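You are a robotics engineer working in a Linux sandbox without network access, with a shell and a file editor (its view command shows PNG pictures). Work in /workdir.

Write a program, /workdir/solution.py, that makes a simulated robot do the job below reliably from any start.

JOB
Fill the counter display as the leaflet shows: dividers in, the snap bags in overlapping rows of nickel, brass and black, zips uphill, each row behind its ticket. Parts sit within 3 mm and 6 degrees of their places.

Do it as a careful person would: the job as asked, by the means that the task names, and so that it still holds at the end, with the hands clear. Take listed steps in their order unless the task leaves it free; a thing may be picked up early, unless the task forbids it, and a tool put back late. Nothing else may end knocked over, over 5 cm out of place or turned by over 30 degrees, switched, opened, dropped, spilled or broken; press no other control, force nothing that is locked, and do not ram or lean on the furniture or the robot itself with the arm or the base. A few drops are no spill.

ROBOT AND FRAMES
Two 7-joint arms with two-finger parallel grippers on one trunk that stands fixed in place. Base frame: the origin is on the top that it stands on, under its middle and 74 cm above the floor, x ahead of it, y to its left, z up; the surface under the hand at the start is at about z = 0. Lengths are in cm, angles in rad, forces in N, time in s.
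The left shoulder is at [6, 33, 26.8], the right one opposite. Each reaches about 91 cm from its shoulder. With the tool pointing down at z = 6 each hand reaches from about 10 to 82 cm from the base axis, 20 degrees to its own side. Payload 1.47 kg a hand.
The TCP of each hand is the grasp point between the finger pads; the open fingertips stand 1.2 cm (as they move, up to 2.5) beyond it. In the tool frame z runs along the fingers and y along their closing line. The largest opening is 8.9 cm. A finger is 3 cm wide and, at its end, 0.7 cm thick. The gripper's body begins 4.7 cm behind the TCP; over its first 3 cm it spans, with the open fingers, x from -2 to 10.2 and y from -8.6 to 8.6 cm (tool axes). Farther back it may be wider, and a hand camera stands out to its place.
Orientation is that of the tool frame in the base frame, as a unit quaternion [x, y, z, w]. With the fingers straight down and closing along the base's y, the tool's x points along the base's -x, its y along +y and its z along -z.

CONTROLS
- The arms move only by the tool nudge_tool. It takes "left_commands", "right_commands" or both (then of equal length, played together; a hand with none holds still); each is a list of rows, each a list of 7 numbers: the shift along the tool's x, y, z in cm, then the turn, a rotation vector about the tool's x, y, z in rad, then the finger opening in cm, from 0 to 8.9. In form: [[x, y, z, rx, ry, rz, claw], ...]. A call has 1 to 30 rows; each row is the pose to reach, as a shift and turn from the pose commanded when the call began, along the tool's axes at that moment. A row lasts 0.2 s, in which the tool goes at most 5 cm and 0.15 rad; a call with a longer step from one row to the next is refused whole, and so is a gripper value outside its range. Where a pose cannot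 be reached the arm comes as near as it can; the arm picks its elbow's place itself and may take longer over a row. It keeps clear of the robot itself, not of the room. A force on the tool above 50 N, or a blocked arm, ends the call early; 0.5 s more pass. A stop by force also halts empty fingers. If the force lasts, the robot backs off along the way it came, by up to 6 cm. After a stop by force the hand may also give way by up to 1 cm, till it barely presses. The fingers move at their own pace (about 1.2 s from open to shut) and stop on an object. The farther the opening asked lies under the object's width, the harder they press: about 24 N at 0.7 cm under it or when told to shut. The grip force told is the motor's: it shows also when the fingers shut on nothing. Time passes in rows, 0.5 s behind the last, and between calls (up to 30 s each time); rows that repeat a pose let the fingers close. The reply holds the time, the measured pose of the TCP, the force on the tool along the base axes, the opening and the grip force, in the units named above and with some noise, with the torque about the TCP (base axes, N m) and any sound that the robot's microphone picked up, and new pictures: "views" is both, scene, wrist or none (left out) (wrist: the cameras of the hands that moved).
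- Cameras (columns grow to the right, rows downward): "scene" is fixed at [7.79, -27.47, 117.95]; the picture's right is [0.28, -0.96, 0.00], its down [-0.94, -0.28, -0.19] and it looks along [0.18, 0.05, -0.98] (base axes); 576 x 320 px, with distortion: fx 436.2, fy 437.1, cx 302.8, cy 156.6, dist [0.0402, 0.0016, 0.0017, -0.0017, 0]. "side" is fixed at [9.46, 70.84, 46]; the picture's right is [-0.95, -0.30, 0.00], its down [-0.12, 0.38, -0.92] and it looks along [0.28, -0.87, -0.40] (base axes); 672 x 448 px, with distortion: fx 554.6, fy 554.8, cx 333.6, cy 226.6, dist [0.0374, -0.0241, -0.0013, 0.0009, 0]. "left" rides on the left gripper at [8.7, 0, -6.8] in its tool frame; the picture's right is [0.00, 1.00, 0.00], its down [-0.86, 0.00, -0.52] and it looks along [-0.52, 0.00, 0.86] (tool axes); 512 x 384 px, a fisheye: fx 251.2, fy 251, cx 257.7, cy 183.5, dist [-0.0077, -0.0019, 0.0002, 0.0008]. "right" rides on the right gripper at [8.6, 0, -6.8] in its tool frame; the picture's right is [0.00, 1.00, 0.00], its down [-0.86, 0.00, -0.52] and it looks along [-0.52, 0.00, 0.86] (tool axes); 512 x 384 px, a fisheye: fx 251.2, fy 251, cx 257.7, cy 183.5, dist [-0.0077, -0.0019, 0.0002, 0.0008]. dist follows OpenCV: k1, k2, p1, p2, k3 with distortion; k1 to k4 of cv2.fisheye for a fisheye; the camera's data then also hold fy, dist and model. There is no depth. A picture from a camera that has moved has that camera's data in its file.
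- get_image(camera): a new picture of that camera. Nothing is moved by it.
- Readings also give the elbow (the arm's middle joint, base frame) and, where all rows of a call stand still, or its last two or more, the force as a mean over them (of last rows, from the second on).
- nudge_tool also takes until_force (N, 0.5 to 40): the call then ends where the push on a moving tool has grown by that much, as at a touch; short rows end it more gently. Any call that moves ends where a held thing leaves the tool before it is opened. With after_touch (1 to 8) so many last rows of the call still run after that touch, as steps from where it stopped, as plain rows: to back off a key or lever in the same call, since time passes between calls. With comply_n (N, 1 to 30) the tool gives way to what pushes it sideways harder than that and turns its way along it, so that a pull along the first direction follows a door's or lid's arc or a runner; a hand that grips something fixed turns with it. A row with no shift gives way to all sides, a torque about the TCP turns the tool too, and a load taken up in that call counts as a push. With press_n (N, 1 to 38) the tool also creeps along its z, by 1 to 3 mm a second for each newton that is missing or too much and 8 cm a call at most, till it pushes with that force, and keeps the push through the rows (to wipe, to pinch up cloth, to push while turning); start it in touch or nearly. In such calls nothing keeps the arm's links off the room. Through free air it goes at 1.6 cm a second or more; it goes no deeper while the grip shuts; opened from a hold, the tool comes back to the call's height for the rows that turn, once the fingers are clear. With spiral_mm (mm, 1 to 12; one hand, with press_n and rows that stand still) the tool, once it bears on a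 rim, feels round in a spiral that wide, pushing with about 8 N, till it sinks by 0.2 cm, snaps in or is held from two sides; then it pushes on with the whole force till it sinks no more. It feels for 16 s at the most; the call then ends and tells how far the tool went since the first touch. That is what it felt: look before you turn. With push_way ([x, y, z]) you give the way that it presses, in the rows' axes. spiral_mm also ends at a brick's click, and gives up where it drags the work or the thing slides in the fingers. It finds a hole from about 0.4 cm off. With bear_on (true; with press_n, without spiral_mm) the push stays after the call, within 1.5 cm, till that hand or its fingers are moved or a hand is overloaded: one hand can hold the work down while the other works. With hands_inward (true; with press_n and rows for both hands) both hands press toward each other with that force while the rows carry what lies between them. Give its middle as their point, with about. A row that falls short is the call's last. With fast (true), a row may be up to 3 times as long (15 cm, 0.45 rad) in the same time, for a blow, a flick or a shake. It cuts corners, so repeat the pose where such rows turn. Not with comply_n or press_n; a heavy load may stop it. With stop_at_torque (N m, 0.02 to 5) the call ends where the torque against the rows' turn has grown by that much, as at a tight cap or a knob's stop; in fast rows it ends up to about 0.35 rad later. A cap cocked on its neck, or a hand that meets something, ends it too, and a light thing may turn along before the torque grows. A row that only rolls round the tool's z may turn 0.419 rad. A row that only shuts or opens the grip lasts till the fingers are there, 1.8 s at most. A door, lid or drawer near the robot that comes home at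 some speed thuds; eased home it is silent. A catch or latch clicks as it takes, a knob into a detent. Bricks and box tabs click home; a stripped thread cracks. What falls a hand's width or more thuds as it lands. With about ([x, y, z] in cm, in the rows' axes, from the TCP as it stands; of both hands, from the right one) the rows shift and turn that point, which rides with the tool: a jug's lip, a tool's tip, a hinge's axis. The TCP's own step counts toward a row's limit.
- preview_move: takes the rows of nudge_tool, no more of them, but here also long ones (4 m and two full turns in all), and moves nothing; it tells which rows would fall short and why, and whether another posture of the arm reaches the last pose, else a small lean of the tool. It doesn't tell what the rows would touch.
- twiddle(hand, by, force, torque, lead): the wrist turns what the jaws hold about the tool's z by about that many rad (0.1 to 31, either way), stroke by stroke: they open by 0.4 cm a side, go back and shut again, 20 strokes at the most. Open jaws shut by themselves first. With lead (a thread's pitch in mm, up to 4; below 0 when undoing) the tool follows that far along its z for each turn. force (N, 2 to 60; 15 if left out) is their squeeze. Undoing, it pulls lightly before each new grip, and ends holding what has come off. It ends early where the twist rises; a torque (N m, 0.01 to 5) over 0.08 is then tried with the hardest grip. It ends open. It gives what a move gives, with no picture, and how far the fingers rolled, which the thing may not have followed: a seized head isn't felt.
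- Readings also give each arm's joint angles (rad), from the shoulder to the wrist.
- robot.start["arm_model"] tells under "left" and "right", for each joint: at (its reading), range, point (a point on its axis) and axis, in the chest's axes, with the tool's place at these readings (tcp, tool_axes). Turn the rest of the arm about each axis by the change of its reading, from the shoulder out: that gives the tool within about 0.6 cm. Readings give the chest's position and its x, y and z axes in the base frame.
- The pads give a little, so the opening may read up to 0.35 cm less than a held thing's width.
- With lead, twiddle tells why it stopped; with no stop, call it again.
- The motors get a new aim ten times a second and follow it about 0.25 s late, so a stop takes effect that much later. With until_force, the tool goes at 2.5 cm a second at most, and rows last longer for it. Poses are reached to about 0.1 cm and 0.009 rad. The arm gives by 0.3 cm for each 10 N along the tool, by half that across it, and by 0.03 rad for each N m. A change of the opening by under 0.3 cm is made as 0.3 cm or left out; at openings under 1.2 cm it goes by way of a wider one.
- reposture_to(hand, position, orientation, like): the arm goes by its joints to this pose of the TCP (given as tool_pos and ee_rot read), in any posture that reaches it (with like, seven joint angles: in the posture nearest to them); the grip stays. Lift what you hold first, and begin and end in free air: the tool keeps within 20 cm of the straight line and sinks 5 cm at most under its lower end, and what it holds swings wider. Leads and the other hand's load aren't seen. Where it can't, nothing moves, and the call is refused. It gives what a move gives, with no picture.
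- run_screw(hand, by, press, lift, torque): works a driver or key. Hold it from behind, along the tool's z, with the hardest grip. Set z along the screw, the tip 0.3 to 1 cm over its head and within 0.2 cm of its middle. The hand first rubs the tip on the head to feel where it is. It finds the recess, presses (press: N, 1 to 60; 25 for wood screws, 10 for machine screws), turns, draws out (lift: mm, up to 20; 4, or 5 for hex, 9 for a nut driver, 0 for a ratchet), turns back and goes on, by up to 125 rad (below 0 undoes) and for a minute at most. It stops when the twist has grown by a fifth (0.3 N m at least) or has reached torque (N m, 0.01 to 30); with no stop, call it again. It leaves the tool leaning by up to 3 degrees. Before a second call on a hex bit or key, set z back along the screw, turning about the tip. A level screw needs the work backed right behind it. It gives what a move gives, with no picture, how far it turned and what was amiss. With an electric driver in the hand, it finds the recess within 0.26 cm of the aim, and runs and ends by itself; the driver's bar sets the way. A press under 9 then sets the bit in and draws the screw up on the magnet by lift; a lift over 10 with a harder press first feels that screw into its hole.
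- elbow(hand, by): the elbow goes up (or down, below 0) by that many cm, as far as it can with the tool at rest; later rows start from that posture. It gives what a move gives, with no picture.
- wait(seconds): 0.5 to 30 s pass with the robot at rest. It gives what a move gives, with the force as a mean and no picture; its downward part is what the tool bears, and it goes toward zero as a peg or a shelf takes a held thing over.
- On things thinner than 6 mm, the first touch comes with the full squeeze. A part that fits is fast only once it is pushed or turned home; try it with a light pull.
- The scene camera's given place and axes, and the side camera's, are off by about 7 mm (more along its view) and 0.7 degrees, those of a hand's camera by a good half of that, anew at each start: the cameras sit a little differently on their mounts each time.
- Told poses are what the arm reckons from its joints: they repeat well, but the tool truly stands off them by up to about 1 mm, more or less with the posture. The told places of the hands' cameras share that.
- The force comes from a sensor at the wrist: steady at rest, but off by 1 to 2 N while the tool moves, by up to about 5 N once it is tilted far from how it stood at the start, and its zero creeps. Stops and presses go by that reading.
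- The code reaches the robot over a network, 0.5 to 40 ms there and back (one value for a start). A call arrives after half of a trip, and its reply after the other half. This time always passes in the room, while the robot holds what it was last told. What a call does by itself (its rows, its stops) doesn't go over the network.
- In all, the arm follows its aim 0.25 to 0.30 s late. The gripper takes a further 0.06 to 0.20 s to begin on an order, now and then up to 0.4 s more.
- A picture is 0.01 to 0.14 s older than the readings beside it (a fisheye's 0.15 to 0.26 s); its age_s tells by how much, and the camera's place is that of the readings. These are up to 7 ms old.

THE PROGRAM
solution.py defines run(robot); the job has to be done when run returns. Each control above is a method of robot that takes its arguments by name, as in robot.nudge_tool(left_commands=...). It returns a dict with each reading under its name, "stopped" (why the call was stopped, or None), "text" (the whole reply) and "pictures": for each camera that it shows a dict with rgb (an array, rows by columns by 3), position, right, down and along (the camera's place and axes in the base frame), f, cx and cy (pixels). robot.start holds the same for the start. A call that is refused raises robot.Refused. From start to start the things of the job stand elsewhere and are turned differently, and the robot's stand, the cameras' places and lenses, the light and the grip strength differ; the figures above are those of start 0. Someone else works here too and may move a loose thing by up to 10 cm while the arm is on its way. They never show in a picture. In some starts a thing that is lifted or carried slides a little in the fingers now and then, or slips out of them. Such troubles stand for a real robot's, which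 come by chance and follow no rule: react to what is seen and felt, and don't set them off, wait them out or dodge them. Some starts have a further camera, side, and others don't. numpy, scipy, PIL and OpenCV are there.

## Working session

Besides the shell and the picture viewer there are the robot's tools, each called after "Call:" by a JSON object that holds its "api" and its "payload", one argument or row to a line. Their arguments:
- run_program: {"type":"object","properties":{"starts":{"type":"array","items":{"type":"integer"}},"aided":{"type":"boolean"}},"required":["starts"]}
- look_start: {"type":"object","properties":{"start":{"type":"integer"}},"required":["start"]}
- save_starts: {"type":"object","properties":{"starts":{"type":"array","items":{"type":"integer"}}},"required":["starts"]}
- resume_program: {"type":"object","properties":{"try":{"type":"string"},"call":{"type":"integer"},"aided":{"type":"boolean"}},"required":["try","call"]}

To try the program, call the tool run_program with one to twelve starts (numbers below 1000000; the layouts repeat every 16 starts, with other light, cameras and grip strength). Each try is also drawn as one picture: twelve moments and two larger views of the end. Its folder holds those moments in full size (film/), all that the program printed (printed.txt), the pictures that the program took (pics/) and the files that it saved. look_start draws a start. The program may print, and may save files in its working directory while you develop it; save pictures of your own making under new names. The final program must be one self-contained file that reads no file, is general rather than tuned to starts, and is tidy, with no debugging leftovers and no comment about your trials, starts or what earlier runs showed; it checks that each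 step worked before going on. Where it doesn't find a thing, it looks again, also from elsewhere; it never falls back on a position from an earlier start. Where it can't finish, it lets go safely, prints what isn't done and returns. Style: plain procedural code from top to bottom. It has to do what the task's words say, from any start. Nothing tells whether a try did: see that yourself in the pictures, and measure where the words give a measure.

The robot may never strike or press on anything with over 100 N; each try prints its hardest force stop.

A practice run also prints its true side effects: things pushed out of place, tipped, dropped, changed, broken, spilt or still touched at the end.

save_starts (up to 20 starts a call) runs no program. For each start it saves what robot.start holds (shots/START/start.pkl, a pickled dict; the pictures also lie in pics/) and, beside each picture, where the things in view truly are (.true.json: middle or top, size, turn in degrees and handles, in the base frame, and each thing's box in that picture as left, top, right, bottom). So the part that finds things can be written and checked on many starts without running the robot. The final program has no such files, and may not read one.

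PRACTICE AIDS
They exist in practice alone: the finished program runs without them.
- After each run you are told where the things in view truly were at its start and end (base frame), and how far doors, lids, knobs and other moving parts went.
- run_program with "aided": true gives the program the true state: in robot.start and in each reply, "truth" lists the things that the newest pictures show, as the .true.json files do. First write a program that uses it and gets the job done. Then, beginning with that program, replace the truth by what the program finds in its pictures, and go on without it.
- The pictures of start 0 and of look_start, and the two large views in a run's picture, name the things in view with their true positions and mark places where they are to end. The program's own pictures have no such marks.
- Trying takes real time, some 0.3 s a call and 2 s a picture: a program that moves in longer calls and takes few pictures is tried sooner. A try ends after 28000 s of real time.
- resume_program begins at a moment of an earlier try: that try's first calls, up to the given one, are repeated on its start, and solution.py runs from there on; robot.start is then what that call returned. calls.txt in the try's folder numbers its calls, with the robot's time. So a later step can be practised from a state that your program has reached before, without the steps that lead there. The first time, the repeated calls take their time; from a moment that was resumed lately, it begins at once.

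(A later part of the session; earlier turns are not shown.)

Call:
{"api": "run_program", "payload": {
  "starts": [232,240,242,244,245,246,247,248,249,250,251,256]
}}

```text
start 232: the program ran to its end; ended at 661 s after 494 calls; force stops 0; side effects: none; picture: runs/060_start232/film.png
truly, at the start (base frame, cm): counter display middle [36.7, -20.9, 2.3], turned -91.0 degrees; nickel snap bag middle [18.3, -1.3, 0.9], turned -85.0 degrees; nickel snap bag middle [40.8, 8.6, 0.9], turned -74.0 degrees; nickel snap bag middle [18.6, -57.1, 0.9], turned -85.0 degrees; brass snap bag middle [14.1, 18.1, 0.9], turned -65.0 degrees; brass snap bag middle [37.5, -2.7, 0.9], turned -85.0 degrees; brass snap bag middle [17.8, -30.7, 0.9], turned -91.0 degrees; black snap bag middle [25.5, 10.3, 0.9], turned -96.0 degrees; black snap bag middle [43.3, 19.3, 0.9], turned -114.0 degrees; black snap bag middle [24.4, -48.3, 0.9], turned -117.0 degrees; row divider middle [43.3, -49.6, 2.7], turned -23.0 degrees; row divider middle [46.7, -51.0, 2.7], turned -23.0 degrees; nickel ticket middle [33.5, -55.8, 2.2], turned -90.0 degrees; brass ticket middle [33.5, -40.2, 2.2], turned -90.0 degrees; black ticket middle [33.5, -48.0, 2.2], turned -90.0 degrees; white snap cap middle [27.8, -72.6, 0.9], turned -90.0 degrees
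truly, at the end (base frame, cm): counter display middle [36.4, -20.8, 2.3], turned -92.0 degrees; nickel snap bag middle [37.5, -12.5, 3.2], turned -92.0 degrees; nickel snap bag middle [43.3, -12.8, 3.2], turned -92.0 degrees; nickel snap bag middle [31.7, -12.3, 3.2], turned -92.0 degrees; brass snap bag middle [43.0, -21.0, 3.2], turned -92.0 degrees; brass snap bag middle [37.2, -20.8, 3.2], turned -92.0 degrees; brass snap bag middle [31.4, -20.6, 3.2], turned -92.0 degrees; black snap bag middle [36.9, -29.1, 3.2], turned -92.0 degrees; black snap bag middle [42.7, -29.3, 3.2], turned -92.0 degrees; black snap bag middle [31.1, -28.9, 3.2], turned -92.0 degrees; row divider middle [37.3, -24.9, 2.9], turned 88.0 degrees; row divider middle [37.6, -16.7, 2.9], turned 88.0 degrees; nickel ticket middle [27.1, -11.5, 2.4], turned -92.0 degrees; brass ticket middle [26.0, -20.4, 2.4], turned -92.0 degrees; black ticket middle [25.7, -28.5, 2.4], turned -92.0 degrees; cloth fence middle [14.5, 83.0, 0.5], turned -90.0 degrees

start 240: the program ran to its end; ended at 873 s after 593 calls; force stops 0; side effects: none; picture: runs/060_start240/film.png
truly, at the start (base frame, cm): counter display middle [28.5, -19.9, 2.3], turned -80.0 degrees; nickel snap bag middle [22.3, 0.0, 0.9], turned -80.0 degrees; nickel snap bag middle [38.5, 9.4, 0.9], turned -94.0 degrees; nickel snap bag middle [15.8, -56.4, 0.9], turned -79.0 degrees; brass snap bag middle [24.5, 18.8, 0.9], turned -117.0 degrees; brass snap bag middle [37.9, 0.6, 0.9], turned -91.0 degrees; brass snap bag middle [25.9, -40.8, 0.9], turned 90.0 degrees; black snap bag middle [20.9, 9.1, 0.9], turned -74.0 degrees; black snap bag middle [44.1, 18.7, 0.9], turned -73.0 degrees; black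 snap bag middle [19.7, -47.9, 0.9], turned -93.0 degrees; row divider middle [49.6, -46.9, 2.7], turned -22.0 degrees; row divider middle [53.0, -48.3, 2.7], turned -22.0 degrees; nickel ticket middle [35.4, -55.9, 2.2], turned -98.0 degrees; brass ticket middle [37.6, -40.5, 2.2], turned -98.0 degrees; black ticket middle [36.5, -48.2, 2.2], turned -98.0 degrees; counter display leaflet middle [58.6, -11.0, 13.3], turned -98.0 degrees
truly, at the end (base frame, cm): counter display middle [28.6, -19.7, 2.3], turned -80.0 degrees; nickel snap bag middle [27.9, -11.4, 3.2], turned -80.0 degrees; nickel snap bag middle [33.6, -10.6, 3.2], turned -80.0 degrees; nickel snap bag middle [22.2, -12.4, 3.2], turned -80.0 degrees; brass snap bag middle [23.6, -20.5, 3.2], turned -80.0 degrees; brass snap bag middle [35.0, -18.5, 3.2], turned -80.0 degrees; brass snap bag middle [29.3, -19.6, 3.2], turned -80.0 degrees; black snap bag middle [30.7, -27.6, 3.2], turned -80.0 degrees; black snap bag middle [36.4, -26.6, 3.2], turned -80.0 degrees; black snap bag middle [25.0, -28.6, 3.2], turned -80.0 degrees; row divider middle [28.7, -15.6, 2.9], turned 100.0 degrees; row divider middle [30.2, -23.6, 2.9], turned 100.0 degrees; nickel ticket middle [16.8, -13.5, 2.4], turned -80.0 degrees; brass ticket middle [18.2, -21.5, 2.4], turned 100.0 degrees; black ticket middle [19.6, -29.6, 2.4], turned -80.0 degrees; cloth fence middle [14.5, 83.0, 0.5], turned -90.0 degrees

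start 242: the program ran to its end; ended at 693 s after 492 calls; force stops 0; side effects: none; picture: runs/060_start242/film.png
truly, at the start (base frame, cm): counter display middle [35.9, -18.2, 2.3], turned -172.0 degrees; nickel snap bag middle [14.7, -9.3, 0.9], turned -113.0 degrees; nickel snap bag middle [47.1, 6.9, 0.9], turned -98.0 degrees; nickel snap bag middle [19.9, -57.7, 0.9], turned -78.0 degrees; brass snap bag middle [17.5, 16.5, 0.9], turned -103.0 degrees; brass snap bag middle [34.3, -0.7, 0.9], turned -91.0 degrees; brass snap bag middle [21.2, -36.8, 0.9], turned -84.0 degrees; black snap bag middle [18.6, 4.6, 0.9], turned -75.0 degrees; black snap bag middle [37.9, 16.5, 0.9], turned -123.0 degrees; black snap bag middle [22.2, -46.1, 0.9], turned -125.0 degrees; row divider middle [46.1, -48.2, 2.7], turned 31.0 degrees; row divider middle [49.2, -46.4, 2.7], turned 31.0 degrees; nickel ticket middle [33.9, -53.0, 2.2], turned -86.0 degrees; brass ticket middle [33.0, -37.4, 2.2], turned -86.0 degrees; black ticket middle [33.4, -45.2, 2.2], turned -86.0 degrees; counter display leaflet middle [64.1, -12.3, 13.3], turned -88.0 degrees
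truly, at the end (base frame, cm): counter display middle [35.6, -18.6, 2.3], turned -172.0 degrees; nickel snap bag middle [43.0, -12.4, 3.2], turned -172.0 degrees; nickel snap bag middle [44.8, -23.8, 3.2], turned -172.0 degrees; nickel snap bag middle [43.9, -18.1, 3.2], turned -172.0 degrees; brass snap bag middle [35.7, -19.3, 3.2], turned -172.0 degrees; brass snap bag middle [36.6, -25.0, 3.2], turned -172.0 degrees; brass snap bag middle [34.9, -13.5, 3.2], turned -172.0 degrees; black snap bag middle [28.5, -26.2, 3.2], turned -172.0 degrees; black snap bag middle [27.7, -20.5, 3.2], turned -172.0 degrees; black snap bag middle [26.9, -14.7, 3.2], turned -172.0 degrees; row divider middle [39.8, -18.8, 2.9], turned 8.0 degrees; row divider middle [31.7, -20.0, 2.9], turned 8.0 degrees; nickel ticket middle [42.3, -7.0, 2.4], turned -172.0 degrees; brass ticket middle [34.2, -8.1, 2.4], turned -172.0 degrees; black ticket middle [26.0, -9.3, 2.4], turned -172.0 degrees; white snap cap middle [27.8, -72.6, 0.9], turned -90.0 degrees

start 244: the program ran to its end; ended at 713 s after 506 calls; force stops 0; side effects: none; picture: runs/060_start244/film.png
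truly, at the start (base frame, cm): counter display middle [27.5, -19.5, 2.3], turned 180.0 degrees; nickel snap bag middle [20.0, -1.9, 0.9], turned -87.0 degrees; nickel snap bag middle [37.9, 9.6, 0.9], turned -96.0 degrees; nickel snap bag middle [20.9, -57.5, 0.9], turned -82.0 degrees; brass snap bag middle [20.7, 20.1, 0.9], turned -74.0 degrees; brass snap bag middle [37.8, -2.3, 0.9], turned -75.0 degrees; brass snap bag middle [21.0, -37.5, 0.9], turned -63.0 degrees; black snap bag middle [13.1, 6.0, 0.9], turned -97.0 degrees; black snap bag middle [44.6, 19.2, 0.9], turned -77.0 degrees; black snap bag middle [17.5, -46.4, 0.9], turned -91.0 degrees; row divider middle [41.0, -46.3, 2.7], turned 11.0 degrees; row divider middle [44.6, -45.7, 2.7], turned 11.0 degrees; nickel ticket middle [32.6, -54.9, 2.2], turned -91.0 degrees; brass ticket middle [32.8, -39.3, 2.2], turned -91.0 degrees; black ticket middle [32.7, -47.1, 2.2], turned -91.0 degrees; counter display leaflet middle [61.8, -17.5, 13.3], turned -85.0 degrees
truly, at the end (base frame, cm): counter display middle [27.6, -19.8, 2.3], turned 180.0 degrees; nickel snap bag middle [35.8, -20.5, 3.2], turned 180.0 degrees; nickel snap bag middle [35.8, -26.3, 3.2], turned 180.0 degrees; nickel snap bag middle [35.9, -14.7, 3.2], turned 180.0 degrees; brass snap bag middle [27.6, -14.7, 3.2], turned 180.0 degrees; brass snap bag middle [27.6, -20.5, 3.2], turned 180.0 degrees; brass snap bag middle [27.5, -26.3, 3.2], turned 180.0 degrees; black snap bag middle [19.4, -20.5, 3.2], turned 180.0 degrees; black snap bag middle [19.5, -14.7, 3.2], turned 180.0 degrees; black snap bag middle [19.3, -26.3, 3.2], turned 180.0 degrees; row divider middle [31.6, -20.6, 2.9], turned 0.0 degrees; row divider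 middle [23.4, -20.6, 2.9], turned 0.0 degrees; nickel ticket middle [35.8, -9.3, 2.4], turned 180.0 degrees; brass ticket middle [27.6, -9.3, 2.4], turned 180.0 degrees; black ticket middle [19.4, -9.3, 2.4], turned 180.0 degrees; cloth fence middle [14.5, 83.0, 0.5], turned -90.0 degrees

start 245: the program ran to its end; ended at 585 s after 441 calls; force stops 0; side effects: none; picture: runs/060_start245/film.png
truly, at the start (base frame, cm): counter display middle [33.0, -19.9, 2.3], turned -89.0 degrees; nickel snap bag middle [16.9, -6.1, 0.9], turned 177.0 degrees; nickel snap bag middle [37.6, 9.1, 0.9], turned -104.0 degrees; nickel snap bag middle [17.0, -60.4, 0.9], turned 118.0 degrees; brass snap bag middle [10.6, 12.6, 0.9], turned -116.0 degrees; brass snap bag middle [36.9, -2.5, 0.9], turned -81.0 degrees; brass snap bag middle [20.4, -40.4, 0.9], turned -96.0 degrees; black snap bag middle [25.3, 11.5, 0.9], turned -88.0 degrees; black snap bag middle [24.8, 19.2, 0.9], turned -88.0 degrees; black snap bag middle [18.1, -50.8, 0.9], turned -73.0 degrees; row divider middle [40.1, -45.4, 2.7], turned 2.0 degrees; row divider middle [43.7, -45.3, 2.7], turned 2.0 degrees; nickel ticket middle [32.5, -57.6, 2.2], turned -93.0 degrees; brass ticket middle [33.2, -42.1, 2.2], turned -93.0 degrees; black ticket middle [32.8, -49.8, 2.2], turned -93.0 degrees; white snap cap middle [27.8, -72.6, 0.9], turned -90.0 degrees
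truly, at the end (base frame, cm): counter display middle [32.6, -20.2, 2.3], turned -88.0 degrees; nickel snap bag middle [27.2, -12.0, 3.2], turned -88.0 degrees; nickel snap bag middle [38.8, -11.8, 3.2], turned -88.0 degrees; nickel snap bag middle [33.0, -11.9, 3.2], turned -88.0 degrees; brass snap bag middle [33.3, -20.1, 3.2], turned -88.0 degrees; brass snap bag middle [39.1, -19.8, 3.2], turned -88.0 degrees; brass snap bag middle [27.5, -20.4, 3.2], turned -88.0 degrees; black snap bag middle [33.6, -28.4, 3.2], turned -88.0 degrees; black snap bag middle [39.4, -28.1, 3.2], turned -88.0 degrees; black snap bag middle [27.8, -28.6, 3.2], turned -88.0 degrees; row divider middle [33.7, -24.2, 2.9], turned 92.0 degrees; row divider middle [33.4, -16.0, 2.9], turned 92.0 degrees; nickel ticket middle [21.8, -12.3, 2.4], turned -88.0 degrees; brass ticket middle [22.1, -20.5, 2.4], turned -88.0 degrees; black ticket middle [22.4, -28.8, 2.4], turned -88.0 degrees; cloth fence middle [14.5, 83.0, 0.5], turned -90.0 degrees

start 246: the program ran to its end; ended at 684 s after 516 calls; force stops 0; side effects: none; picture: runs/060_start246/film.png
truly, at the start (base frame, cm): counter display middle [32.9, -18.0, 2.3], turned -89.0 degrees; nickel snap bag middle [12.1, -11.5, 0.9], turned -72.0 degrees; nickel snap bag middle [48.7, 1.6, 0.9], turned -103.0 degrees; nickel snap bag middle [16.7, -58.6, 0.9], turned -109.0 degrees; brass snap bag middle [12.7, 14.5, 0.9], turned 160.0 degrees; brass snap bag middle [36.4, 4.3, 0.9], turned -95.0 degrees; brass snap bag middle [17.5, -37.6, 0.9], turned 161.0 degrees; black snap bag middle [13.3, 3.2, 0.9], turned -85.0 degrees; black snap bag middle [28.0, 19.9, 0.9], turned -95.0 degrees;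 black snap bag middle [17.0, -48.2, 0.9], turned -105.0 degrees; row divider middle [42.6, -48.2, 2.7], turned -12.0 degrees; row divider middle [46.1, -48.9, 2.7], turned -12.0 degrees; nickel ticket middle [32.4, -56.8, 2.2], turned -90.0 degrees; brass ticket middle [32.5, -41.2, 2.2], turned -90.0 degrees; black ticket middle [32.4, -49.0, 2.2], turned -90.0 degrees; white snap cap middle [27.8, -72.6, 0.9], turned -90.0 degrees
truly, at the end (base frame, cm): counter display middle [32.9, -18.0, 2.3], turned -89.0 degrees; nickel snap bag middle [33.6, -9.8, 3.2], turned -89.0 degrees; nickel snap bag middle [39.4, -9.6, 3.2], turned -89.0 degrees; nickel snap bag middle [27.8, -9.8, 3.2], turned -89.0 degrees; brass snap bag middle [27.9, -18.0, 3.2], turned -89.0 degrees; brass snap bag middle [39.4, -17.9, 3.2], turned -89.0 degrees; brass snap bag middle [33.7, -18.1, 3.2], turned -89.0 degrees; black snap bag middle [33.7, -26.3, 3.2], turned -89.0 degrees; black snap bag middle [39.5, -26.2, 3.2], turned -89.0 degrees; black snap bag middle [27.9, -26.2, 3.2], turned -89.0 degrees; row divider middle [33.9, -22.2, 2.9], turned 91.0 degrees; row divider middle [33.8, -13.9, 2.9], turned 91.0 degrees; nickel ticket middle [22.3, -9.9, 2.4], turned -90.0 degrees; brass ticket middle [22.4, -18.1, 2.4], turned -89.0 degrees; black ticket middle [22.5, -26.3, 2.4], turned -89.0 degrees; cloth fence middle [14.5, 83.0, 0.5], turned -90.0 degrees

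start 247: the program ran to its end; ended at 686 s after 522 calls; force stops 0; side effects: none; picture: runs/060_start247/film.png
truly, at the start (base frame, cm): counter display middle [31.5, -18.4, 2.3], turned -83.0 degrees; nickel snap bag middle [20.8, 0.6, 0.9], turned -92.0 degrees; nickel snap bag middle [38.6, 7.9, 0.9], turned -91.0 degrees; nickel snap bag middle [12.9, -48.0, 0.9], turned -82.0 degrees; brass snap bag middle [13.8, 17.1, 0.9], turned -112.0 degrees; brass snap bag middle [31.6, 0.6, 0.9], turned -97.0 degrees; brass snap bag middle [19.6, -39.0, 0.9], turned 96.0 degrees; black snap bag middle [19.6, 7.8, 0.9], turned -91.0 degrees; black snap bag middle [35.1, 15.1, 0.9], turned -92.0 degrees; black snap bag middle [23.8, -50.0, 0.9], turned -87.0 degrees; row divider middle [39.0, -48.0, 2.7], turned 0.0 degrees; row divider middle [42.6, -48.0, 2.7], turned 0.0 degrees; nickel ticket middle [33.5, -55.8, 2.2], turned -90.0 degrees; brass ticket middle [33.5, -40.2, 2.2], turned -90.0 degrees; black ticket middle [33.5, -48.0, 2.2], turned -90.0 degrees; counter display leaflet middle [57.1, -22.3, 13.3], turned -86.0 degrees
truly, at the end (base frame, cm): counter display middle [31.5, -18.4, 2.3], turned -83.0 degrees; nickel snap bag middle [31.3, -10.1, 3.2], turned -83.0 degrees; nickel snap bag middle [37.1, -9.5, 3.2], turned -83.0 degrees; nickel snap bag middle [25.6, -10.7, 3.2], turned -83.0 degrees; brass snap bag middle [32.2, -18.3, 3.2], turned -83.0 degrees; brass snap bag middle [38.0, -17.6, 3.2], turned -83.0 degrees; brass snap bag middle [26.5, -19.0, 3.2], turned -83.0 degrees; black snap bag middle [33.2, -26.5, 3.2], turned -83.0 degrees; black snap bag middle [39.0, -25.9, 3.2], turned -83.0 degrees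; black snap bag middle [27.4, -27.2, 3.2], turned -83.0 degrees; row divider middle [32.9, -22.4, 2.9], turned 97.0 degrees; row divider middle [32.0, -14.3, 2.9], turned 96.0 degrees; nickel ticket middle [20.1, -11.5, 2.4], turned -83.0 degrees; brass ticket middle [21.1, -19.6, 2.4], turned -84.0 degrees; black ticket middle [22.0, -27.8, 2.4], turned -83.0 degrees; white snap cap middle [27.8, -72.6, 0.9], turned -90.0 degrees

start 248: the program ran to its end; ended at 807 s after 627 calls; force stops 0; side effects: none; picture: runs/060_start248/film.png
truly, at the start (base frame, cm): counter display middle [36.7, -20.9, 2.3], turned -91.0 degrees; nickel snap bag middle [18.3, -1.3, 0.9], turned -85.0 degrees; nickel snap bag middle [40.8, 8.6, 0.9], turned -74.0 degrees; nickel snap bag middle [18.6, -57.1, 0.9], turned -85.0 degrees; brass snap bag middle [14.1, 18.1, 0.9], turned -65.0 degrees; brass snap bag middle [37.5, -2.7, 0.9], turned -85.0 degrees; brass snap bag middle [17.8, -30.7, 0.9], turned -91.0 degrees; black snap bag middle [25.5, 10.3, 0.9], turned -96.0 degrees; black snap bag middle [43.3, 19.3, 0.9], turned -114.0 degrees; black snap bag middle [24.4, -48.3, 0.9], turned -117.0 degrees; row divider middle [43.3, -49.6, 2.7], turned -23.0 degrees; row divider middle [46.7, -51.0, 2.7], turned -23.0 degrees; nickel ticket middle [33.5, -55.8, 2.2], turned -90.0 degrees; brass ticket middle [33.5, -40.2, 2.2], turned -90.0 degrees; black ticket middle [33.5, -48.0, 2.2], turned -90.0 degrees; counter display leaflet middle [66.8, -24.2, 13.3], turned -92.0 degrees
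truly, at the end (base frame, cm): counter display middle [36.7, -20.8, 2.3], turned -91.0 degrees; nickel snap bag middle [37.7, -12.7, 3.2], turned -91.0 degrees; nickel snap bag middle [43.5, -12.7, 3.2], turned -91.0 degrees; nickel snap bag middle [31.9, -12.4, 3.2], turned -91.0 degrees; brass snap bag middle [37.5, -20.9, 3.2], turned -91.0 degrees; brass snap bag middle [43.3, -21.0, 3.2], turned -91.0 degrees; brass snap bag middle [31.7, -20.6, 3.2], turned -91.0 degrees; black snap bag middle [37.3, -29.1, 3.2], turned -91.0 degrees; black snap bag middle [43.1, -29.2, 3.2], turned -91.0 degrees; black snap bag middle [31.5, -29.0, 3.2], turned -91.0 degrees; row divider middle [37.5, -25.0, 2.9], turned 89.0 degrees; row divider middle [37.8, -16.8, 2.9], turned 89.0 degrees; nickel ticket middle [26.4, -12.4, 2.4], turned -91.0 degrees; brass ticket middle [26.2, -20.6, 2.4], turned -91.0 degrees; black ticket middle [26.1, -28.9, 2.4], turned -91.0 degrees; cloth fence middle [14.5, 83.0, 0.5], turned -90.0 degrees

start 249: the program ran to its end; ended at 675 s after 488 calls; force stops 0; side effects: none; picture: runs/060_start249/film.png
truly, at the start (base frame, cm): counter display middle [33.8, -19.4, 2.3], turned -88.0 degrees; nickel snap bag middle [11.8, -4.8, 0.9], turned -49.0 degrees; nickel snap bag middle [49.4, 8.8, 0.9], turned -73.0 degrees; nickel snap bag middle [20.6, -57.8, 0.9], turned -113.0 degrees; brass snap bag middle [15.1, 17.6, 0.9], turned -49.0 degrees; brass snap bag middle [35.6, 4.7, 0.9], turned -67.0 degrees; brass snap bag middle [23.1, -39.5, 0.9], turned -99.0 degrees; black snap bag middle [19.9, 5.5, 0.9], turned -103.0 degrees; black snap bag middle [43.0, 18.4, 0.9], turned -89.0 degrees; black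 snap bag middle [17.5, -48.1, 0.9], turned -101.0 degrees; row divider middle [40.9, -45.8, 2.7], turned 4.0 degrees; row divider middle [44.5, -45.5, 2.7], turned 4.0 degrees; nickel ticket middle [34.0, -55.1, 2.2], turned -86.0 degrees; brass ticket middle [33.1, -39.6, 2.2], turned -86.0 degrees; black ticket middle [33.5, -47.3, 2.2], turned -86.0 degrees; white snap cap middle [27.8, -72.6, 0.9], turned -90.0 degrees
truly, at the end (base frame, cm): counter display middle [33.8, -19.4, 2.3], turned -88.0 degrees; nickel snap bag middle [28.4, -11.4, 3.2], turned -88.0 degrees; nickel snap bag middle [40.0, -11.0, 3.2], turned -88.0 degrees; nickel snap bag middle [34.2, -11.1, 3.2], turned -88.0 degrees; brass snap bag middle [28.8, -19.6, 3.2], turned -88.0 degrees; brass snap bag middle [40.4, -19.3, 3.2], turned -88.0 degrees; brass snap bag middle [34.5, -19.4, 3.2], turned -88.0 degrees; black snap bag middle [34.9, -27.6, 3.2], turned -88.0 degrees; black snap bag middle [40.7, -27.2, 3.2], turned -88.0 degrees; black snap bag middle [29.1, -27.9, 3.2], turned -88.0 degrees; row divider middle [34.9, -23.4, 2.9], turned 92.0 degrees; row divider middle [34.6, -15.3, 2.9], turned 92.0 degrees; nickel ticket middle [23.0, -11.6, 2.4], turned -88.0 degrees; brass ticket middle [23.3, -19.9, 2.4], turned -88.0 degrees; black ticket middle [23.7, -28.0, 2.4], turned -88.0 degrees; cloth fence middle [14.5, 83.0, 0.5], turned -90.0 degrees

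start 250: the program ran to its end; ended at 592 s after 449 calls; force stops 0; side effects: none; picture: runs/060_start250/film.png
truly, at the start (base frame, cm): counter display middle [26.9, -20.4, 2.3], turned -96.0 degrees; nickel snap bag middle [22.5, -2.1, 0.9], turned 91.0 degrees; nickel snap bag middle [37.2, 8.6, 0.9], turned -94.0 degrees; nickel snap bag middle [21.1, -57.6, 0.9], turned -81.0 degrees; brass snap bag middle [22.9, 19.7, 0.9], turned -74.0 degrees; brass snap bag middle [33.7, -1.9, 0.9], turned -89.0 degrees; brass snap bag middle [19.4, -39.9, 0.9], turned -73.0 degrees; black snap bag middle [14.2, 7.4, 0.9], turned 121.0 degrees; black snap bag middle [48.8, 14.6, 0.9], turned -83.0 degrees; black snap bag middle [20.4, -50.1, 0.9], turned 89.0 degrees; row divider middle [41.3, -48.4, 2.7], turned -7.0 degrees; row divider middle [44.8, -48.8, 2.7], turned -7.0 degrees; nickel ticket middle [32.8, -55.4, 2.2], turned -94.0 degrees; brass ticket middle [33.9, -39.9, 2.2], turned -94.0 degrees; black ticket middle [33.4, -47.7, 2.2], turned -94.0 degrees; ticket rest middle [33.4, -47.7, 0.8], turned -94.0 degrees
truly, at the end (base frame, cm): counter display middle [26.9, -20.4, 2.3], turned -96.0 degrees; nickel snap bag middle [22.8, -11.5, 3.2], turned -96.0 degrees; nickel snap bag middle [28.6, -12.2, 3.2], turned -96.0 degrees; nickel snap bag middle [34.3, -12.9, 3.2], turned -96.0 degrees; brass snap bag middle [33.4, -21.1, 3.2], turned -96.0 degrees; brass snap bag middle [27.6, -20.4, 3.2], turned -96.0 degrees; brass snap bag middle [21.9, -19.7, 3.2], turned -96.0 degrees; black snap bag middle [20.9, -28.0, 3.2], turned -96.0 degrees; black snap bag middle [32.5, -29.2, 3.2], turned -96.0 degrees; black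 snap bag middle [26.7, -28.6, 3.2], turned -96.0 degrees; row divider middle [27.3, -24.6, 2.9], turned 84.0 degrees; row divider middle [28.2, -16.4, 2.9], turned 84.0 degrees; nickel ticket middle [17.4, -11.0, 2.4], turned -96.0 degrees; brass ticket middle [16.4, -19.2, 2.4], turned -96.0 degrees; black ticket middle [15.6, -27.3, 2.4], turned -96.0 degrees; white snap cap middle [27.8, -72.6, 0.9], turned -90.0 degrees

start 251: the program ran to its end; ended at 682 s after 498 calls; force stops 0; side effects: none; picture: runs/060_start251/film.png
truly, at the start (base frame, cm): counter display middle [27.3, -20.2, 2.3], turned -84.0 degrees; nickel snap bag middle [13.3, -1.1, 0.9], turned -80.0 degrees; nickel snap bag middle [37.7, 7.2, 0.9], turned -93.0 degrees; nickel snap bag middle [16.1, -58.6, 0.9], turned -84.0 degrees; brass snap bag middle [18.3, 18.3, 0.9], turned 33.0 degrees; brass snap bag middle [30.3, -0.9, 0.9], turned -78.0 degrees; brass snap bag middle [23.8, -39.4, 0.9], turned -100.0 degrees; black snap bag middle [22.5, 7.1, 0.9], turned -90.0 degrees; black snap bag middle [42.9, 18.4, 0.9], turned -57.0 degrees; black snap bag middle [13.6, -48.2, 0.9], turned -70.0 degrees; row divider middle [47.1, -49.2, 2.7], turned -7.0 degrees; row divider middle [50.7, -49.7, 2.7], turned -7.0 degrees; nickel ticket middle [38.5, -55.6, 2.2], turned -77.0 degrees; brass ticket middle [35.0, -40.4, 2.2], turned -77.0 degrees; black ticket middle [36.8, -48.0, 2.2], turned -77.0 degrees; ticket rest middle [36.8, -48.0, 0.8], turned -77.0 degrees
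truly, at the end (base frame, cm): counter display middle [27.4, -20.2, 2.3], turned -85.0 degrees; nickel snap bag middle [27.3, -11.9, 3.2], turned -85.0 degrees; nickel snap bag middle [33.1, -11.3, 3.2], turned -85.0 degrees; nickel snap bag middle [21.5, -12.4, 3.2], turned -85.0 degrees; brass snap bag middle [28.1, -20.1, 3.2], turned -85.0 degrees; brass snap bag middle [33.9, -19.5, 3.2], turned -85.0 degrees; brass snap bag middle [22.5, -20.7, 3.4], turned -85.0 degrees; black snap bag middle [28.9, -28.2, 3.2], turned -85.0 degrees; black snap bag middle [34.6, -27.7, 3.2], turned -85.0 degrees; black snap bag middle [23.1, -28.8, 3.2], turned -85.0 degrees; row divider middle [27.8, -16.0, 2.9], turned 95.0 degrees; row divider middle [28.6, -24.1, 2.9], turned 96.0 degrees; nickel ticket middle [16.1, -13.0, 2.4], turned -84.0 degrees; brass ticket middle [16.9, -21.1, 2.4], turned -85.0 degrees; black ticket middle [17.7, -29.3, 2.4], turned -85.0 degrees; white snap cap middle [27.8, -72.6, 0.9], turned -90.0 degrees

start 256: the program ran to its end; ended at 637 s after 448 calls; force stops 0; side effects: none; picture: runs/060_start256/film.png
truly, at the start (base frame, cm): counter display middle [28.5, -19.9, 2.3], turned -80.0 degrees; nickel snap bag middle [22.3, 0.0, 0.9], turned -80.0 degrees; nickel snap bag middle [38.5, 9.4, 0.9], turned -94.0 degrees; nickel snap bag middle [15.8, -56.4, 0.9], turned -79.0 degrees; brass snap bag middle [24.5, 18.8, 0.9], turned -117.0 degrees; brass snap bag middle [37.9, 0.6, 0.9], turned -91.0 degrees; brass snap bag middle [25.9, -40.8, 0.9], turned 90.0 degrees; black snap bag middle [20.9, 9.1, 0.9], turned -74.0 degrees; black snap bag middle [44.1, 18.7, 0.9], turned -73.0 degrees;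 black snap bag middle [19.7, -47.9, 0.9], turned -93.0 degrees; row divider middle [49.6, -46.9, 2.7], turned -22.0 degrees; row divider middle [53.0, -48.3, 2.7], turned -22.0 degrees; nickel ticket middle [35.4, -55.9, 2.2], turned -98.0 degrees; brass ticket middle [37.6, -40.5, 2.2], turned -98.0 degrees; black ticket middle [36.5, -48.2, 2.2], turned -98.0 degrees; counter display leaflet middle [58.6, -11.0, 13.3], turned -98.0 degrees
truly, at the end (base frame, cm): counter display middle [28.6, -19.9, 2.3], turned -80.0 degrees; nickel snap bag middle [27.8, -11.6, 3.2], turned -80.0 degrees; nickel snap bag middle [33.5, -10.6, 3.2], turned -80.0 degrees; nickel snap bag middle [22.1, -12.6, 3.2], turned -80.0 degrees; brass snap bag middle [29.3, -19.7, 3.2], turned -80.0 degrees; brass snap bag middle [35.0, -18.6, 3.2], turned -80.0 degrees; brass snap bag middle [23.6, -20.8, 3.2], turned -80.0 degrees; black snap bag middle [36.5, -26.8, 3.2], turned -80.0 degrees; black snap bag middle [30.7, -27.8, 3.2], turned -80.0 degrees; black snap bag middle [25.1, -28.9, 3.2], turned -80.0 degrees; row divider middle [30.2, -23.8, 2.9], turned 100.0 degrees; row divider middle [28.7, -15.7, 2.9], turned 100.0 degrees; nickel ticket middle [16.8, -13.7, 2.4], turned -80.0 degrees; brass ticket middle [18.2, -21.7, 2.4], turned -80.0 degrees; black ticket middle [19.7, -29.9, 2.4], turned -80.0 degrees; white snap cap middle [27.8, -72.6, 0.9], turned -90.0 degrees
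```

```bash
cd /workdir; cat dev/chk.py; for s in 232 240 242 244 245 246 247 248 249 250 251 256; do echo -n "$s: "; cat runs/060_start$s/printed.txt | tr '\n' ' '; echo; done; python dev/chk.py <<'E'
232 36.4 -20.8 -92|37.5 -12.5 43.3 -12.8 31.7 -12.3 43.0 -21.0 37.2 -20.8 31.4 -20.6 36.9 -29.1 42.7 -29.3 31.1 -28.9|37.3 -24.9 37.6 -16.7|27.1 -11.5 26.0 -20.4 25.7 -28.5
240 28.6 -19.7 -80|27.9 -11.4 33.6 -10.6 22.2 -12.4 23.6 -20.5 35.0 -18.5 29.3 -19.6 30.7 -27.6 36.4 -26.6 25.0 -28.6|28.7 -15.6 30.2 -23.6|16.8 -13.5 18.2 -21.5 19.6 -29.6
242 35.6 -18.6 -172|43.0 -12.4 44.8 -23.8 43.9 -18.1 35.7 -19.3 36.6 -25.0 34.9 -13.5 28.5 -26.2 27.7 -20.5 26.9 -14.7|39.8 -18.8 31.7 -20.0|42.3 -7.0 34.2 -8.1 26.0 -9.3
244 27.6 -19.8 180|35.8 -20.5 35.8 -26.3 35.9 -14.7 27.6 -14.7 27.6 -20.5 27.5 -26.3 19.4 -20.5 19.5 -14.7 19.3 -26.3|31.6 -20.6 23.4 -20.6|35.8 -9.3 27.6 -9.3 19.4 -9.3
245 32.6 -20.2 -88|27.2 -12.0 38.8 -11.8 33.0 -11.9 33.3 -20.1 39.1 -19.8 27.5 -20.4 33.6 -28.4 39.4 -28.1 27.8 -28.6|33.7 -24.2 33.4 -16.0|21.8 -12.3 22.1 -20.5 22.4 -28.8
246 32.9 -18.0 -89|33.6 -9.8 39.4 -9.6 27.8 -9.8 27.9 -18.0 39.4 -17.9 33.7 -18.1 33.7 -26.3 39.5 -26.2 27.9 -26.2|33.9 -22.2 33.8 -13.9|22.3 -9.9 22.4 -18.1 22.5 -26.3
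247 31.5 -18.4 -83|31.3 -10.1 37.1 -9.5 25.6 -10.7 32.2 -18.3 38.0 -17.6 26.5 -19.0 33.2 -26.5 39.0 -25.9 27.4 -27.2|32.9 -22.4 32.0 -14.3|20.1 -11.5 21.1 -19.6 22.0 -27.8
248 36.7 -20.8 -91|37.7 -12.7 43.5 -12.7 31.9 -12.4 37.5 -20.9 43.3 -21.0 31.7 -20.6 37.3 -29.1 43.1 -29.2 31.5 -29.0|37.5 -25.0 37.8 -16.8|26.4 -12.4 26.2 -20.6 26.1 -28.9
249 33.8 -19.4 -88|28.4 -11.4 40.0 -11.0 34.2 -11.1 28.8 -19.6 40.4 -19.3 34.5 -19.4 34.9 -27.6 40.7 -27.2 29.1 -27.9|34.9 -23.4 34.6 -15.3|23.0 -11.6 23.3 -19.9 23.7 -28.0
250 26.9 -20.4 -96|22.8 -11.5 28.6 -12.2 34.3 -12.9 33.4 -21.1 27.6 -20.4 21.9 -19.7 20.9 -28.0 32.5 -29.2 26.7 -28.6|27.3 -24.6 28.2 -16.4|17.4 -11.0 16.4 -19.2 15.6 -27.3
251 27.4 -20.2 -85|27.3 -11.9 33.1 -11.3 21.5 -12.4 28.1 -20.1 33.9 -19.5 22.5 -20.7 28.9 -28.2 34.6 -27.7 23.1 -28.8|27.8 -16.0 28.6 -24.1|16.1 -13.0 16.9 -21.1 17.7 -29.3
256 28.6 -19.9 -80|27.8 -11.6 33.5 -10.6 22.1 -12.6 29.3 -19.7 35.0 -18.6 23.6 -20.8 36.5 -26.8 30.7 -27.8 25.1 -28.9|30.2 -23.8 28.7 -15.7|16.8 -13.7 18.2 -21.7 19.7 -29.9
E
ls runs/060_start232/pics | tail -14; tail -45 runs/060_start232/calls.txt | tr '\n' ';'
```

```text
import sys,numpy as np
from scipy.optimize import least_squares
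# line: start | display x y yaw | 9 bags (nickel, brass, black) x y | 2 dividers | 3 tickets
for l in sys.stdin:
    if not l.strip(): continue
    v=[float(x) for x in l.replace('|',' ').replace(',',' ').split()]; s=int(v[0]); D=np.array(v[1:4]); P=np.array(v[4:]).reshape(-1,2)
    def loc(d):
        a=np.radians(d[2]); R=np.array([[np.cos(a),-np.sin(a)],[np.sin(a),np.cos(a)]]); return (P-d[:2])@R
    L=loc(D); T=[]
    for i,p in enumerate(L):
        if i<9: T.append([(-8.25,0,8.25)[i//3],min((6.55,.75,-5.05),key=lambda y:abs(y-p[1]))])
        elif i<11: T.append([4.136*np.sign(p[0]),.9])
        else: T.append([(-8.25,0,8.25)[i-11],-10.6])
    T=np.array(T); assert len({tuple(t) for t in T})==14
    # the display's pose is only told to 0.1 cm / 1 degree: refine within that rounding from the slotted parts
    d=least_squares(lambda d:(loc(d)-T)[9:].ravel(),D,bounds=(D-[.05,.05,.5],D+[.05,.05,.5])).x
    e=np.linalg.norm(loc(d)-T,axis=1); print(s,'bags %.2f dividers %.2f tickets %.2f'%(e[:9].max(),e[9:11].max(),e[11:].max()),'worst',(loc(d)-T)[e.argmax()].round(2),e.argmax())
232: 
240: 
242: 
244: 
245: 
246: 
247: 
248: 
249: 
250: 
251: 
256: 
232 bags 0.14 dividers 0.13 tickets 1.04 worst [-0.58  0.86] 11
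240 bags 0.15 dividers 0.13 tickets 0.09 worst [-0.14 -0.06] 7
242 bags 0.14 dividers 0.11 tickets 0.07 worst [-0.14 -0.02] 8
244 bags 0.19 dividers 0.16 tickets 0.13 worst [-0.18 -0.04] 7
245 bags 0.16 dividers 0.05 tickets 0.06 worst [ 0.13 -0.1 ] 1
246 bags 0.14 dividers 0.05 tickets 0.10 worst [-0.12 -0.07] 8
247 bags 0.12 dividers 0.08 tickets 0.09 worst [-0.11  0.02] 2
248 bags 0.14 dividers 0.09 tickets 0.12 worst [-0.14 -0.  ] 5
249 bags 0.19 dividers 0.09 tickets 0.12 worst [ 0.19 -0.  ] 4
250 bags 0.12 dividers 0.11 tickets 0.15 worst [-0.09  0.11] 13
251 bags 0.15 dividers 0.12 tickets 0.10 worst [0.08 0.13] 5
256 bags 0.15 dividers 0.08 tickets 0.08 worst [-0.15 -0.05] 4
482_right.json
482_right.png
500_right.json
500_right.png
503_right.json
503_right.png
508_right.json
508_right.png
517_right.json
517_right.png
520_right.json
520_right.png
528_right.json
528_right.png
438 597.9 s reposture_to;439 598.9 s wait;440 598.9 s get_image;441 600.1 s reposture_to;442 601.1 s wait;443 601.1 s get_image;444 602.6 s nudge_tool;445 607.7 s reposture_to;446 607.7 s preview_move;447 608.7 s wait;448 608.7 s get_image;449 613.2 s nudge_tool;450 614.5 s nudge_tool;451 615.7 s nudge_tool;452 616.8 s nudge_tool;453 619.3 s reposture_to;454 619.3 s preview_move;455 620.3 s wait;456 620.3 s get_image;457 621.6 s nudge_tool;458 622.6 s wait;459 622.6 s get_image;460 625.7 s nudge_tool;461 626.7 s nudge_tool;462 627.7 s nudge_tool;463 632.9 s nudge_tool;464 634.8 s nudge_tool;465 635.6 s nudge_tool;466 636.6 s wait;467 636.6 s get_image;468 638.5 s nudge_tool;469 640.1 s nudge_tool;470 641.0 s nudge_tool;471 646.1 s nudge_tool;472 647.2 s nudge_tool;473 648.6 s nudge_tool;474 648.6 s preview_move;475 649.7 s nudge_tool;476 650.5 s nudge_tool;477 652.2 s nudge_tool;478 653.2 s nudge_tool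;479 654.3 s nudge_tool;480 655.3 s nudge_tool;481 658.6 s reposture_to;482 660.9 s reposture_to;
```

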